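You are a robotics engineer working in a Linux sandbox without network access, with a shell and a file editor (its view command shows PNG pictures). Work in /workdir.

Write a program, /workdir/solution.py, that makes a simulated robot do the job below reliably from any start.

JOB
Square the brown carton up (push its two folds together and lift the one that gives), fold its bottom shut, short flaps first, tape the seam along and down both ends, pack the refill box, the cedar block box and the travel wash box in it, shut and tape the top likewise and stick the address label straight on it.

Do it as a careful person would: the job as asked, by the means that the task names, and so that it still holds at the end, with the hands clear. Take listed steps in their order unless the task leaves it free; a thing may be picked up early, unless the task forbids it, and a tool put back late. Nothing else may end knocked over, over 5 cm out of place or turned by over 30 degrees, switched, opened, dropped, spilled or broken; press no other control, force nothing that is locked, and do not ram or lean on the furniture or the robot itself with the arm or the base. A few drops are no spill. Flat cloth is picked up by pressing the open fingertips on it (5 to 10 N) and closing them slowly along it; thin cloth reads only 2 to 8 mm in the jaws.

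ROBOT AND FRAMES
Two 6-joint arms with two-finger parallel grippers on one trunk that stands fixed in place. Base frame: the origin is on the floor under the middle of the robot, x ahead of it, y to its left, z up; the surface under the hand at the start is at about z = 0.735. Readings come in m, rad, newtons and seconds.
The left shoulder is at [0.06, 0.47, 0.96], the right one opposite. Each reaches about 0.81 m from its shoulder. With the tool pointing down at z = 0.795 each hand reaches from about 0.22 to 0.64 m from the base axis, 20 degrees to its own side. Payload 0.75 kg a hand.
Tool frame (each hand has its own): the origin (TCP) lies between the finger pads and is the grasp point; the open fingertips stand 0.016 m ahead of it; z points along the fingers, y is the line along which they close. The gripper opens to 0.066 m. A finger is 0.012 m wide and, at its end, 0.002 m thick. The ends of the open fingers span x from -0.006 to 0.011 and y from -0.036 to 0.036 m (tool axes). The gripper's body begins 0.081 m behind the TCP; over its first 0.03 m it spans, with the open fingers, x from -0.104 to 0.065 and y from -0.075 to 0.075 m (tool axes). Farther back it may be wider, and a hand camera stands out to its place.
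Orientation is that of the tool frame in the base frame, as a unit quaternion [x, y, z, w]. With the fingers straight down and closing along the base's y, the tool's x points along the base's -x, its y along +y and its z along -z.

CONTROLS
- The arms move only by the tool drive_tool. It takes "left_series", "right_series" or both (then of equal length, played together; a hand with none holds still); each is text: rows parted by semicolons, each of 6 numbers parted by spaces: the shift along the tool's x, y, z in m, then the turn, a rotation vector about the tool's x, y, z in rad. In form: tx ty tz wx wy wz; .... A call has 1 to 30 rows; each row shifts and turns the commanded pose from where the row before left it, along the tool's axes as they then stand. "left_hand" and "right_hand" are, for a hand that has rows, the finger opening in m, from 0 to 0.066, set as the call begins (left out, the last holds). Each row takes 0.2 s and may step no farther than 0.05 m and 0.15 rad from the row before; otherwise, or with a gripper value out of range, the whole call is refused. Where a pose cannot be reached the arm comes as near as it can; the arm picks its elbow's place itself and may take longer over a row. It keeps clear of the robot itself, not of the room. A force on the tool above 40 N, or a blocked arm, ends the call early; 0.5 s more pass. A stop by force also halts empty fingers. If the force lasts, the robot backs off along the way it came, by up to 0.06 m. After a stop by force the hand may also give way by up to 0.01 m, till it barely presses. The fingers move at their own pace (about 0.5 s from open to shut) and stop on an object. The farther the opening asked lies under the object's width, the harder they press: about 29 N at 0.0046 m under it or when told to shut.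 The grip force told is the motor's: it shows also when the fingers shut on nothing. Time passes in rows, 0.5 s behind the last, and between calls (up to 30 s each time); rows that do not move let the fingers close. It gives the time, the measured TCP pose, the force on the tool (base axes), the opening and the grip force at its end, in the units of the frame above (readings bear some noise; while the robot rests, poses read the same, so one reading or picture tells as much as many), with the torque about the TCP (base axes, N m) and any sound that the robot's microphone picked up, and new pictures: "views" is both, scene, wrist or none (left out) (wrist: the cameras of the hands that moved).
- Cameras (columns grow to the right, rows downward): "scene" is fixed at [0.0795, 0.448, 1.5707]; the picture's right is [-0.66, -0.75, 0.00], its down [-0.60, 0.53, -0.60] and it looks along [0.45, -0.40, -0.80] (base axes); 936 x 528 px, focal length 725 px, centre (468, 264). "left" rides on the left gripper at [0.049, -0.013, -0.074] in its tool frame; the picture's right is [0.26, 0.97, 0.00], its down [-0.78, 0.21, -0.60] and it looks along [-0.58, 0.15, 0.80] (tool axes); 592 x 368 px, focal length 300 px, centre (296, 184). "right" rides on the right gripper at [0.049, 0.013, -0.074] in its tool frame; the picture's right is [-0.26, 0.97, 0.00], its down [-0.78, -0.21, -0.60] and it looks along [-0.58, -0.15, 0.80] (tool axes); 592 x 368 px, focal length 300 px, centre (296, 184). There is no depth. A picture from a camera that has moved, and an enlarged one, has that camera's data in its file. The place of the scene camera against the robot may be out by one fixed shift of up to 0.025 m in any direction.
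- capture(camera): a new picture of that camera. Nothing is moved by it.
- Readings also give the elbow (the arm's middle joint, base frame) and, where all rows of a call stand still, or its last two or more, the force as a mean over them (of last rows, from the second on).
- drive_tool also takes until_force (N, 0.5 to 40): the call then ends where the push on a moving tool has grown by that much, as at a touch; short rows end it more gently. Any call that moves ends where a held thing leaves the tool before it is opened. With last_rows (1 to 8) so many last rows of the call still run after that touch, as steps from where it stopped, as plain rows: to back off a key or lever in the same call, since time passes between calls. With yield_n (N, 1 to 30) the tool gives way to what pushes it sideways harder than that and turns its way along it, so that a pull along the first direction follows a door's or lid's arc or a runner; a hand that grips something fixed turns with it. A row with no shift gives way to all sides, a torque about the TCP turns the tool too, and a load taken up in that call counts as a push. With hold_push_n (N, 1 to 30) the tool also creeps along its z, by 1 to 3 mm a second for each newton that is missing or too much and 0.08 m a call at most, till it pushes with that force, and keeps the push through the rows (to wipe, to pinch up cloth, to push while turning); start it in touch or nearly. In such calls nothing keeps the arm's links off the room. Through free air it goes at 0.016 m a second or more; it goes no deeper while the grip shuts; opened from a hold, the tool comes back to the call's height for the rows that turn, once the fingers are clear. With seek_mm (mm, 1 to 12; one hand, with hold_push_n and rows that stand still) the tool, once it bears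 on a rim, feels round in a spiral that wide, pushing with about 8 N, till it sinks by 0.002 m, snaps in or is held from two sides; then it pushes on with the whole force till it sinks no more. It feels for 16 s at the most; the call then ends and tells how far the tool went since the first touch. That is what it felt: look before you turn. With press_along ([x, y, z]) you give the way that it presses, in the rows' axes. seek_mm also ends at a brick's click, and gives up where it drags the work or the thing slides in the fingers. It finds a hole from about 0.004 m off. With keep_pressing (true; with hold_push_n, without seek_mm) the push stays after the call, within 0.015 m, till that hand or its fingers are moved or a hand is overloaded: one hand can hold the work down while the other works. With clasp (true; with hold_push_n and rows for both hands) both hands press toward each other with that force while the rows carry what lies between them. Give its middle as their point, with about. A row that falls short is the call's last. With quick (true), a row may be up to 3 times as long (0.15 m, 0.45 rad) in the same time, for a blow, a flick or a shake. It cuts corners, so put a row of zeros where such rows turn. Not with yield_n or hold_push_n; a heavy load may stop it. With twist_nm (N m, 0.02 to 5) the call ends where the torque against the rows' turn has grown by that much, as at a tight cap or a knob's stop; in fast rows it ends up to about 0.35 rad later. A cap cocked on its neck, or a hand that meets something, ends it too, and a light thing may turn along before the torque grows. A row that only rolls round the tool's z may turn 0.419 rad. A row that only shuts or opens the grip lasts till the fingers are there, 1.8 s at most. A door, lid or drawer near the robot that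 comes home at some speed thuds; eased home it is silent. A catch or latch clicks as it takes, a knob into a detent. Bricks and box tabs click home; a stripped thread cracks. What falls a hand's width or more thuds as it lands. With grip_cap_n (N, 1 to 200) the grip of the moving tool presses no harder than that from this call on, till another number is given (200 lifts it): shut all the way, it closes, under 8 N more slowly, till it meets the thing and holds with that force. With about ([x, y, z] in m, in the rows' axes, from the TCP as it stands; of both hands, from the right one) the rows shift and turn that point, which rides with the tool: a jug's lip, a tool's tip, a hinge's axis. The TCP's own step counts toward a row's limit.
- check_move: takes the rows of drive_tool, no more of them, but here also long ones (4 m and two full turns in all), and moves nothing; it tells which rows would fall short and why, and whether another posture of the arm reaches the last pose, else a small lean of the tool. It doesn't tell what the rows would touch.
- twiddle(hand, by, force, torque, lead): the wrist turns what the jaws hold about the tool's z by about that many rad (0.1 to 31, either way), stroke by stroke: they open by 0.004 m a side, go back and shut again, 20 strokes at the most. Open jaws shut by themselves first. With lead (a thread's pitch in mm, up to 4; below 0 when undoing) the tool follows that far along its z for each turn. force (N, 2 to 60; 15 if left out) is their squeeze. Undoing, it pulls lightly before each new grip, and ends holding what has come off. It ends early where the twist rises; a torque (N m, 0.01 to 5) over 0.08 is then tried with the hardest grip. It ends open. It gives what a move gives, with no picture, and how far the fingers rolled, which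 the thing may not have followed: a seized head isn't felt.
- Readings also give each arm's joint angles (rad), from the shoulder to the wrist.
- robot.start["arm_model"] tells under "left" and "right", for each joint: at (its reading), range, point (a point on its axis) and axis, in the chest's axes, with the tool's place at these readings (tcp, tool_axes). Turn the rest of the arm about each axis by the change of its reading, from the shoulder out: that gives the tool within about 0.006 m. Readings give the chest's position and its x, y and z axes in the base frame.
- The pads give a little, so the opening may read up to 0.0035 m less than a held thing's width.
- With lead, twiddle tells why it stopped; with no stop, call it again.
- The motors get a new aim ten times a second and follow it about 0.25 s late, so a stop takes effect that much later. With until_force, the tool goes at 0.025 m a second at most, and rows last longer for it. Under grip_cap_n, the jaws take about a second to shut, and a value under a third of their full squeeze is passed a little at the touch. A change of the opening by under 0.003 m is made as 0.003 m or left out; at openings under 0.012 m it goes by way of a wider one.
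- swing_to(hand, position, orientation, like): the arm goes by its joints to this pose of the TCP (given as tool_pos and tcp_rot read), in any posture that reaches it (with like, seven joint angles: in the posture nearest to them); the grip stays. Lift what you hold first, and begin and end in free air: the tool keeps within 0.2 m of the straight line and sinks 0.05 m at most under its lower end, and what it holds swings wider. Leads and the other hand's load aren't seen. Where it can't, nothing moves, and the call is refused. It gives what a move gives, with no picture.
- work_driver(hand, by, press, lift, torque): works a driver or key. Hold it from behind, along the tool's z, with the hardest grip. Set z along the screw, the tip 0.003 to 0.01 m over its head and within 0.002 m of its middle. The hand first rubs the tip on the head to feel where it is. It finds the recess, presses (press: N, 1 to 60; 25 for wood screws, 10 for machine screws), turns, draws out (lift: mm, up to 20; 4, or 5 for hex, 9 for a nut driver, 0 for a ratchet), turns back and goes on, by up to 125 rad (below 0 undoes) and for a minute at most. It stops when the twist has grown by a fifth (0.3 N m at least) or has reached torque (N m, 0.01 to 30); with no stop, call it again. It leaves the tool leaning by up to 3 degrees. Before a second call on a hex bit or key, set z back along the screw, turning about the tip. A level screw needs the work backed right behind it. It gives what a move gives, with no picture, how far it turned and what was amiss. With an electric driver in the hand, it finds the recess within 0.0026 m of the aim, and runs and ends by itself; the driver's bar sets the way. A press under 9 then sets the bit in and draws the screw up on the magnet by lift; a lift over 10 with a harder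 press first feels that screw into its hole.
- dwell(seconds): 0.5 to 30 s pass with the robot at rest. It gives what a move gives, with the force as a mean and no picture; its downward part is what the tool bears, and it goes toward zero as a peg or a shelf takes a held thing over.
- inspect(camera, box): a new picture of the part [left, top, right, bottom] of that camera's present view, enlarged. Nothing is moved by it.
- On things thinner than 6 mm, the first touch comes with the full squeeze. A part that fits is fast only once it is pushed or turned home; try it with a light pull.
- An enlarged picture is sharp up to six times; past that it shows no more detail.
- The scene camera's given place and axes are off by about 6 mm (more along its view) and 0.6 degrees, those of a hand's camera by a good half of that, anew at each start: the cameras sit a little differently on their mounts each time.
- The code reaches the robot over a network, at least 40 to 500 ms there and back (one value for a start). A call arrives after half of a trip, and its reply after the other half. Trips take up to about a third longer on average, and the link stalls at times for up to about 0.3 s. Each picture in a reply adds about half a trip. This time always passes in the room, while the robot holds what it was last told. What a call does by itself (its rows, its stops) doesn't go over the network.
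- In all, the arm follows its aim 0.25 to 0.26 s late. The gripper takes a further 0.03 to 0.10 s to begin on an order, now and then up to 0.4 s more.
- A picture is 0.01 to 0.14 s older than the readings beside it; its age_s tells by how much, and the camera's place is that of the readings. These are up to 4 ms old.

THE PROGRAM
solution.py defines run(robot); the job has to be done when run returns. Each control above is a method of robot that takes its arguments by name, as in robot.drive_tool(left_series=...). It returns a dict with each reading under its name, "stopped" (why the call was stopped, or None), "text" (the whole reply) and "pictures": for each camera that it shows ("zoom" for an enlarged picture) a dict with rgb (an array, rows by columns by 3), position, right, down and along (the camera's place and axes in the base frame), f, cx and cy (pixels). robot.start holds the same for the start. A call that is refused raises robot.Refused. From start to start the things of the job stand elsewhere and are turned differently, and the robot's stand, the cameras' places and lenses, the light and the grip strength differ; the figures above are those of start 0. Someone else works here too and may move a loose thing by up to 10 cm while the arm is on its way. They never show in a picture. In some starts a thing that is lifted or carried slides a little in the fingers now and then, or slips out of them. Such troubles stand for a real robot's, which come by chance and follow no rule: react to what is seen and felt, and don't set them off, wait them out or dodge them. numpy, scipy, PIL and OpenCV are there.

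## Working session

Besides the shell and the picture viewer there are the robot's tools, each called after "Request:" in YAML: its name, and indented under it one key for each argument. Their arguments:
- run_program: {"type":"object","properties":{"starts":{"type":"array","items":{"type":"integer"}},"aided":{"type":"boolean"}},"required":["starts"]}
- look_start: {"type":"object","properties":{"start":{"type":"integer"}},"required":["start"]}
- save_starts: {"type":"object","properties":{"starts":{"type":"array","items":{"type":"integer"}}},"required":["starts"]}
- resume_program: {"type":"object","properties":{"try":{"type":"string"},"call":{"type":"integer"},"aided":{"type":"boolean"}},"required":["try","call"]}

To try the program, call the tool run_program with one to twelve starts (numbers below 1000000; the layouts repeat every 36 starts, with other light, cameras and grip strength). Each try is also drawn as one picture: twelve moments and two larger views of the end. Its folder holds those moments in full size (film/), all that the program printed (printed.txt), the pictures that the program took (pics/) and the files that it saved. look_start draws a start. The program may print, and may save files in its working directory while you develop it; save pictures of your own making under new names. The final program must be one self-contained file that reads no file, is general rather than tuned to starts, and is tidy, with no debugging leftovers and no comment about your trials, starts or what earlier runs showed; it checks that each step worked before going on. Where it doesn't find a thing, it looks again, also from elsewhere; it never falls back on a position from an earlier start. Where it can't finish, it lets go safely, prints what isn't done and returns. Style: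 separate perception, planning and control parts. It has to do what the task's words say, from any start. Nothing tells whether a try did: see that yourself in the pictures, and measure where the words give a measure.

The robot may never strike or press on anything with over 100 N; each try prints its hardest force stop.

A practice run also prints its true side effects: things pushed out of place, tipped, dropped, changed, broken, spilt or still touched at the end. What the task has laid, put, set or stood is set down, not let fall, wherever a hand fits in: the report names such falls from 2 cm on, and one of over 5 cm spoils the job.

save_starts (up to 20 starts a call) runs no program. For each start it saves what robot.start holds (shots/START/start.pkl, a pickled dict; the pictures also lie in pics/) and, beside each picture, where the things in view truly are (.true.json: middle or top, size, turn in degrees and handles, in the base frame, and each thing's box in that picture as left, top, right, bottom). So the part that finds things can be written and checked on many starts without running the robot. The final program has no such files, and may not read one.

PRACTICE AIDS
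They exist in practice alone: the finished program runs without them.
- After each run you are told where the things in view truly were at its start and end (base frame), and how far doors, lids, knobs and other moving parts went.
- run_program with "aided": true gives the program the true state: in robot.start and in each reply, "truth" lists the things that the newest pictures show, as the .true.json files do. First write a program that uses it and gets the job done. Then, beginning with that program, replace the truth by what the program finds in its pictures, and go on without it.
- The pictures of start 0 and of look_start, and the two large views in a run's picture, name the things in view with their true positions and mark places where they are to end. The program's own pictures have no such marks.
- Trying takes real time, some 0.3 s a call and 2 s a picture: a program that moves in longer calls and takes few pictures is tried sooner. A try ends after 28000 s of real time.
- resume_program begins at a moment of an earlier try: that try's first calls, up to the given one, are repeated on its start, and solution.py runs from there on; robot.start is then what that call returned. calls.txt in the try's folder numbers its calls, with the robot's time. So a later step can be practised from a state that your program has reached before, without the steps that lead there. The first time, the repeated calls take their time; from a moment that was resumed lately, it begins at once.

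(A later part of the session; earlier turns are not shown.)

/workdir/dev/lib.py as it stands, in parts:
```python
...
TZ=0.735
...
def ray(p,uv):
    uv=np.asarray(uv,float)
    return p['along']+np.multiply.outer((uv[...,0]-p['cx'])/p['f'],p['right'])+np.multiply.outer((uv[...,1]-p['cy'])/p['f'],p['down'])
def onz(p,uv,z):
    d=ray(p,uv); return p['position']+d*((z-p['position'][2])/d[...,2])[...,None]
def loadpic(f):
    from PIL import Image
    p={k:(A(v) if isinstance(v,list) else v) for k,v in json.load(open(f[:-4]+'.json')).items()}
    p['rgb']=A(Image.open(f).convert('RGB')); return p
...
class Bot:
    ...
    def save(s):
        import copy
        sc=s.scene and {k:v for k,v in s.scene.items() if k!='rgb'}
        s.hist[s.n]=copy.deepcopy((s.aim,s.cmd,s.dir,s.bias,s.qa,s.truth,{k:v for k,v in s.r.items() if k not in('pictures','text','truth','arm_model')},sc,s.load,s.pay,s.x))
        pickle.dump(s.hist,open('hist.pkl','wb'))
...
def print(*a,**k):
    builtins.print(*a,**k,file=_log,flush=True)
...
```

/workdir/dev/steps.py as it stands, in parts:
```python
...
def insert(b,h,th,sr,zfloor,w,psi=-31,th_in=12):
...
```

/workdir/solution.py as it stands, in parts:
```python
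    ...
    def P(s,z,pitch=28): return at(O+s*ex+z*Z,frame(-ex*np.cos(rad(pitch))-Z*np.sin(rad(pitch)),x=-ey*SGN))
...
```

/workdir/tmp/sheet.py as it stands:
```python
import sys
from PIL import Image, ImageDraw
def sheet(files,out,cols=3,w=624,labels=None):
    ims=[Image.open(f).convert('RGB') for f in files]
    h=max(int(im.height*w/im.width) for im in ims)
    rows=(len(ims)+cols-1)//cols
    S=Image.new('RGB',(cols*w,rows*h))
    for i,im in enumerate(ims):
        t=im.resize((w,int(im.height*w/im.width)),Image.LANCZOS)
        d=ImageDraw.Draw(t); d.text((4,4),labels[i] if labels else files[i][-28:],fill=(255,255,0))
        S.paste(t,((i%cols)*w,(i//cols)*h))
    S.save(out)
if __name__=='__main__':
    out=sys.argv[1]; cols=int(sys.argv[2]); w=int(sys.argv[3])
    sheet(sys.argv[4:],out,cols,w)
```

View /workdir/tmp/s2.png

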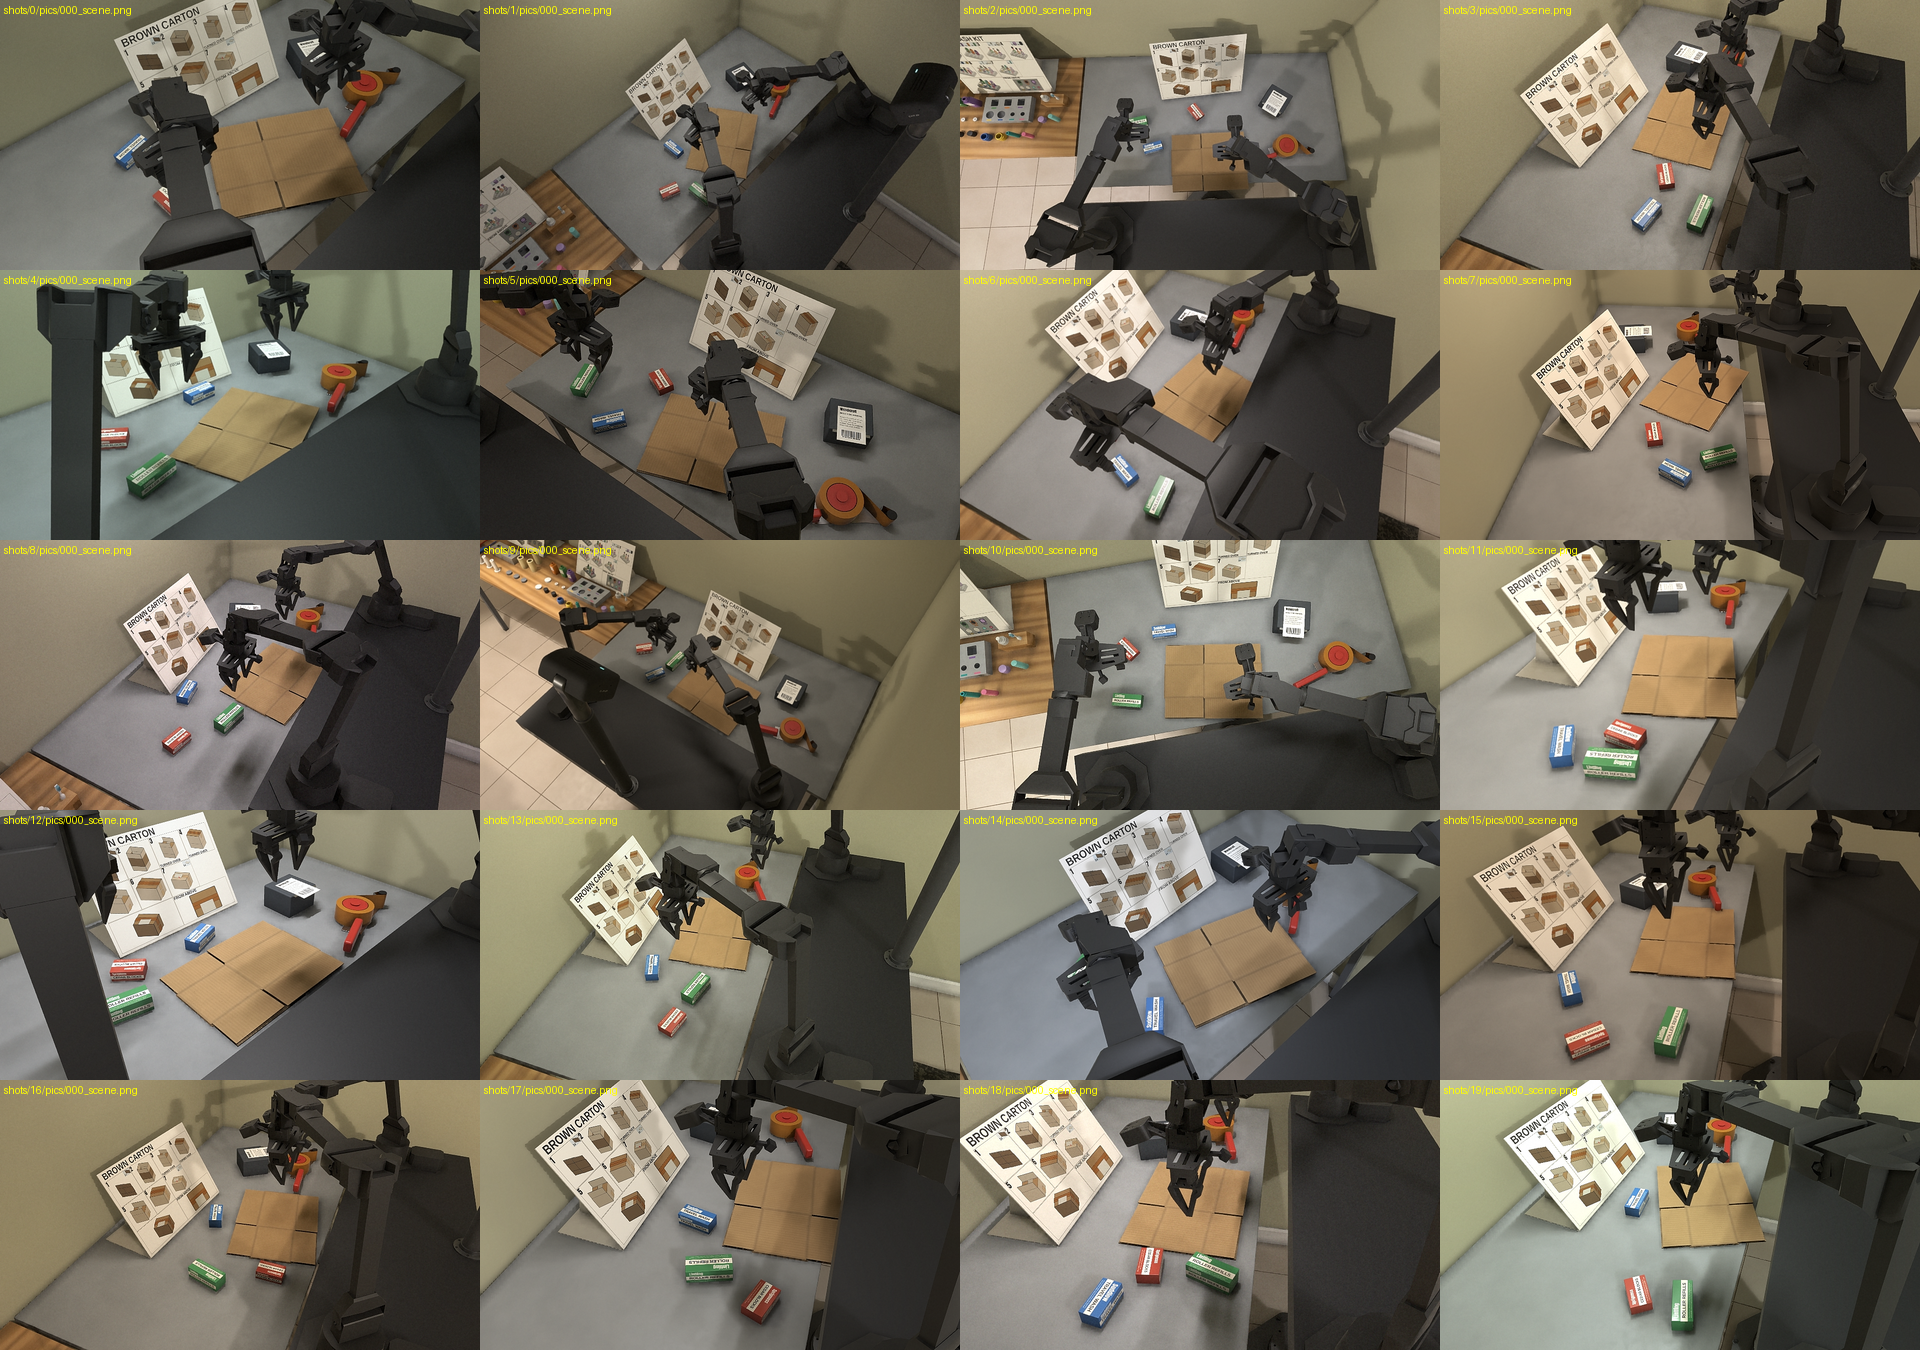

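View /workdir/tmp/s3.png

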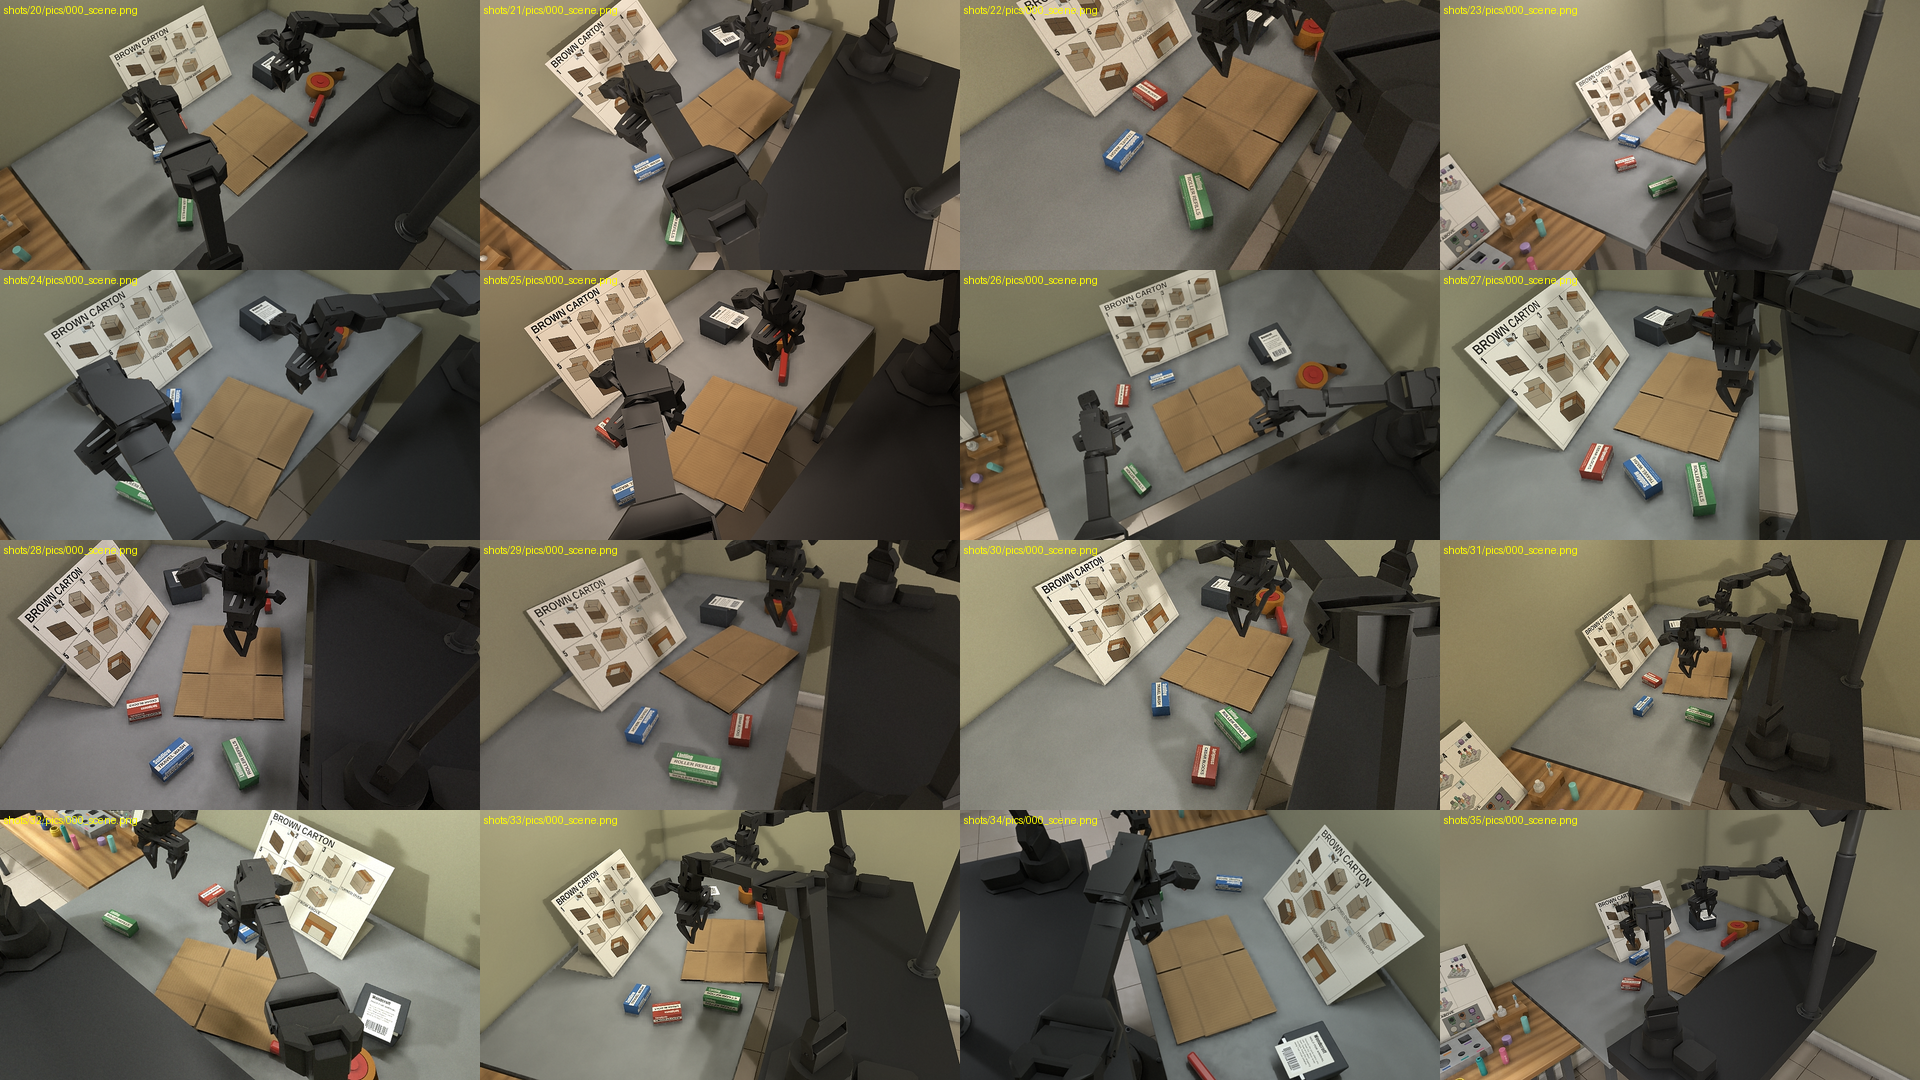

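```bash
cd /workdir && cat > tmp/col.py <<'E'
import sys; sys.path.insert(0,'dev')
from lib import *
from PIL import Image, ImageDraw
import cv2,glob
T=pickle.load(open('tmp/truth0.pkl','rb'))
W=900; im=Image.new('RGB',(2*W,W),(255,255,255)); d=ImageDraw.Draw(im)
rng=np.random.default_rng(0)
for s in range(36):
    for cam in ('scene','left','right'):
        p=loadpic(f'shots/{s}/pics/000_{cam}.png'); I=cv2.blur(p['rgb'].astype(np.float32),(3,3)); h,w=I.shape[:2]
        uv=np.stack([rng.uniform(0,w-1,6000),rng.uniform(0,h-1,6000)],1); r=ray(p,uv); P=onz(p,uv,TZ)
        c=I[uv[:,1].astype(int),uv[:,0].astype(int)]+2; L=np.log(c); a=L[:,0]-L[:,2]; g=L[:,1]-(L[:,0]+L[:,2])/2; v=c.mean(1)
        on=(r[:,2]<0)&(P[:,0]>0.27)&(P[:,0]<0.68)&(abs(P[:,1])<0.55)
        m=on&(v>55)&(v<200)&(abs(a)<0.35)&(abs(g)<0.15)
        if m.sum()<50: print(s,cam,'few'); continue
        a0,g0,v0=np.median(a[m]),np.median(g[m]),np.median(v[m])
        if s<12: print(s,cam,round(a0,2),round(g0,2),round(v0),end=' | ' if cam!='right' else '\n')
        for i in range(0,6000,6):
            col=tuple(int(x) for x in np.clip(c[i],0,255)); x=W/2+(a[i]-a0)*200; y=W/2-(g[i]-g0)*400
            d.rectangle((x,y,x+1,y+1),fill=col); y=W*0.4-np.log(v[i]/v0)*200; d.rectangle((x+W,y,x+W+1,y+1),fill=col)
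for k in (-2,-1,-.5,0,.5,1,2):
    for o in (0,W): d.line((o+W/2+k*200,0,o+W/2+k*200,W),fill=(0,0,255) if k==0 else (200,200,200)); d.text((o+W/2+k*200,5),str(k),fill=0)
    d.line((0,W/2-k*400,W,W/2-k*400),fill=(200,200,200)); d.line((W,W*.4-k*200,2*W,W*.4-k*200),fill=(200,200,200))
im.save('tmp/s2.png')
E
python3 tmp/col.py; python3 tmp/sheet.py tmp/s3.png 6 320 $(for i in $(seq 0 17); do ls shots/$i/pics/*left.png shots/$i/pics/*right.png; done)
```

```text
0 scene 0.05 0.03 108 | 0 left 0.09 0.01 114 | 0 right 0.1 0.03 103
1 scene 0.05 0.01 108 | 1 left 0.01 0.01 117 | 1 right 0.0 0.03 150
2 scene 0.05 0.01 111 | 2 left 0.08 0.02 165 | 2 right 0.05 0.01 128
3 scene 0.12 0.01 143 | 3 left 0.07 0.03 131 | 3 right 0.08 0.0 123
4 scene -0.06 0.06 138 | 4 left 0.09 0.03 146 | 4 right 0.06 0.04 126
5 scene 0.09 0.02 98 | 5 left 0.09 0.01 119 | 5 right 0.08 0.02 106
6 scene 0.07 -0.0 145 | 6 left 0.07 0.01 130 | 6 right 0.09 -0.0 140
7 scene 0.18 0.01 141 | 7 left 0.07 0.01 139 | 7 right 0.13 0.0 129
8 scene 0.03 -0.02 144 | 8 left 0.08 0.01 139 | 8 right 0.05 -0.0 139
9 scene 0.15 0.03 92 | 9 left 0.09 0.02 113 | 9 right 0.1 0.02 112
10 scene 0.04 0.02 142 | 10 left 0.02 0.03 153 | 10 right 0.01 0.04 146
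11 scene 0.08 0.02 168 | 11 left 0.06 0.02 167 | 11 right 0.06 0.03 145
```

View /workdir/tmp/s2.png

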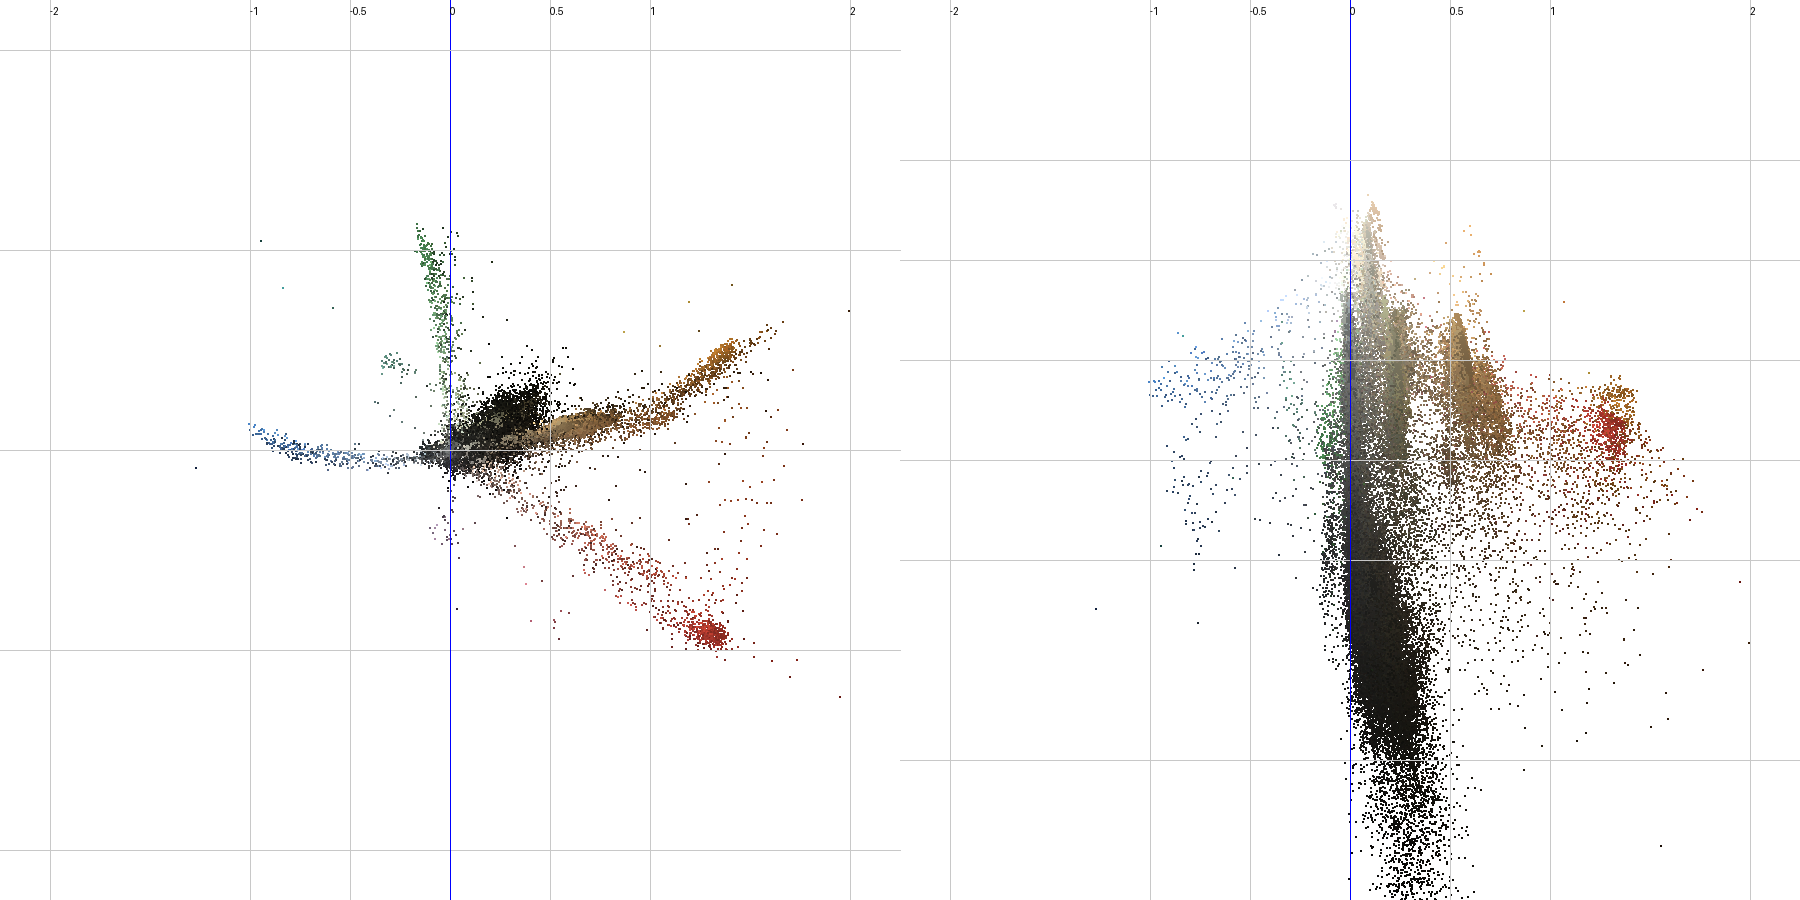

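View /workdir/tmp/s3.png

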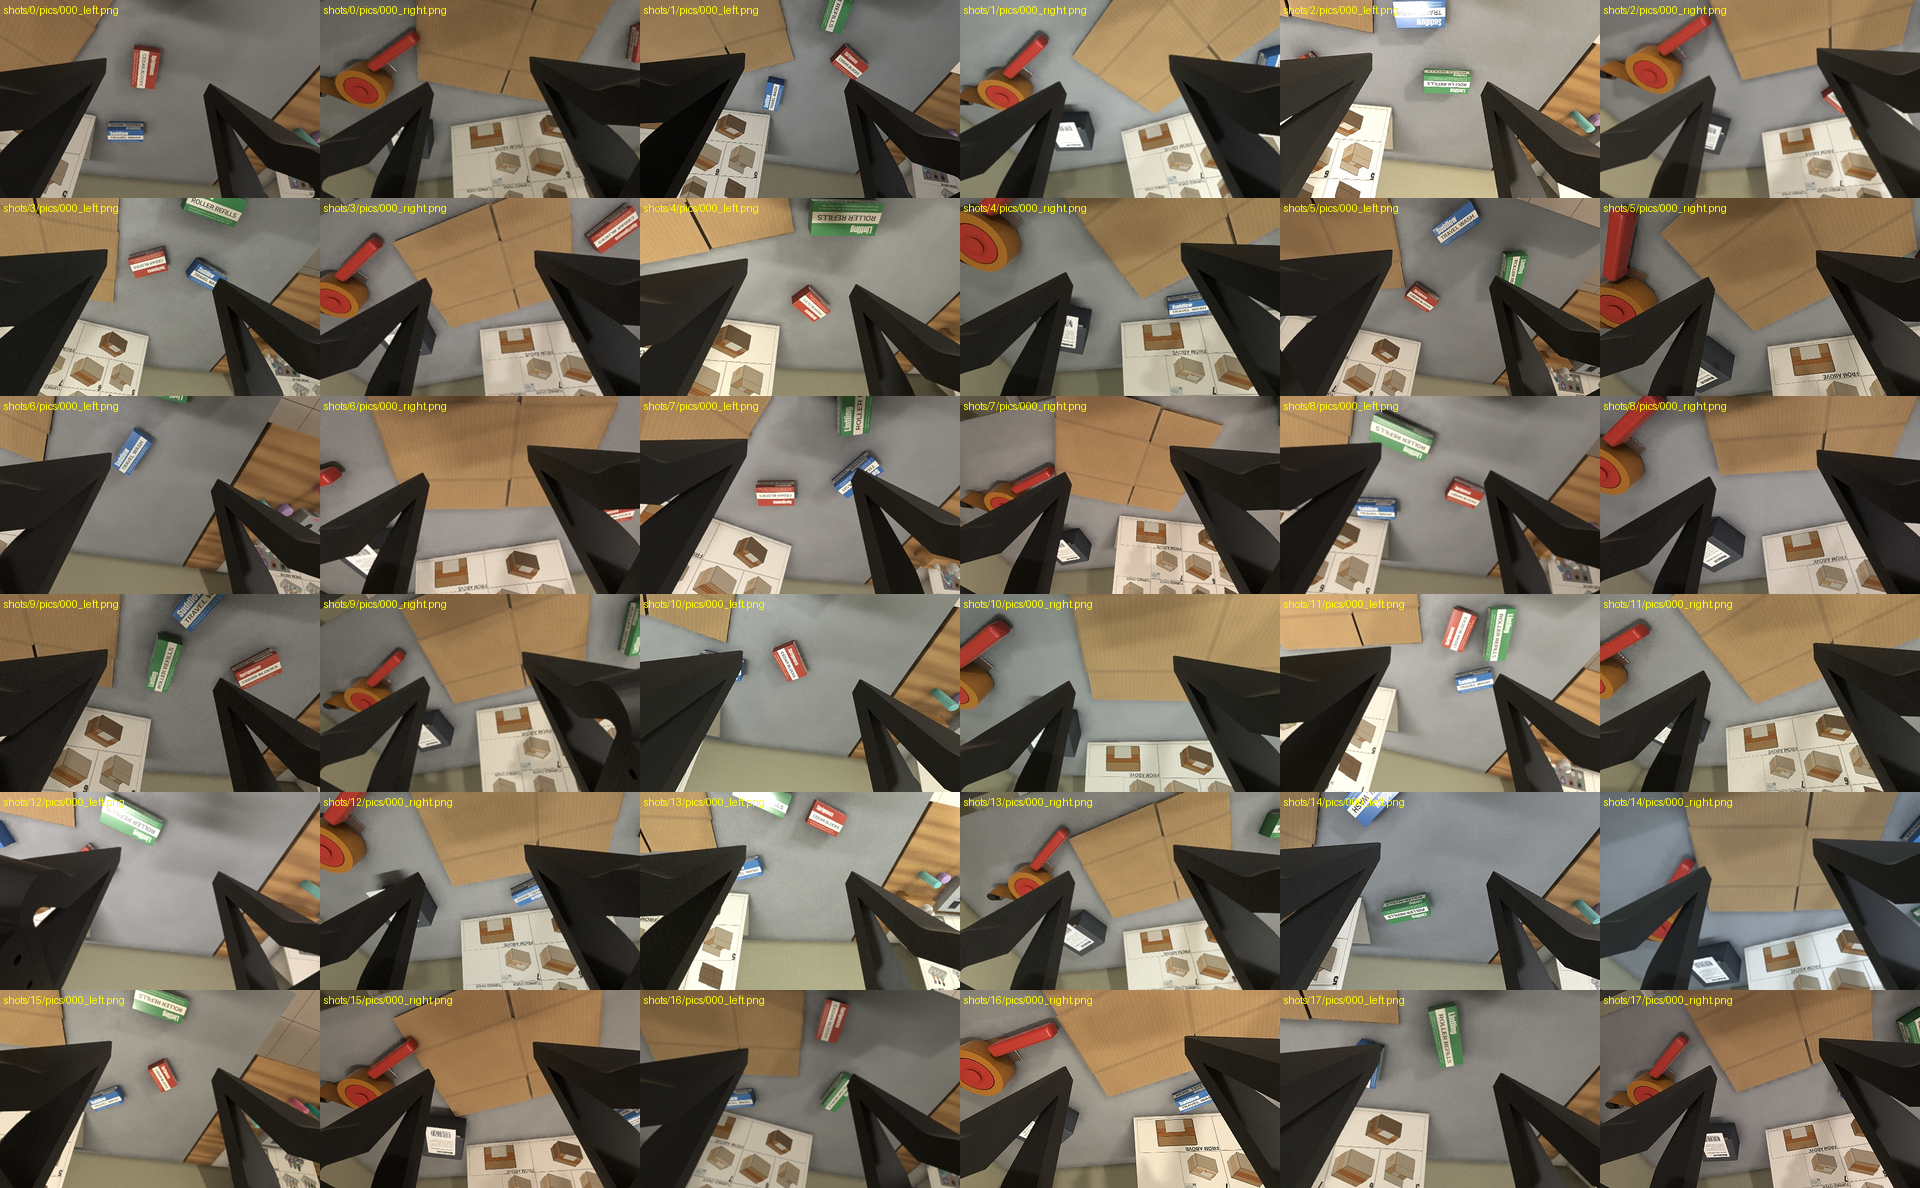

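```bash
cd /workdir; ls; wc -l dev/*.py solution.py
```

```text
dev
last.sh
pics
runs
shots
solution.py
start0
tmp
   44 dev/dry.py
  264 dev/lib.py
  256 dev/steps.py
   24 solution.py
  588 total
```

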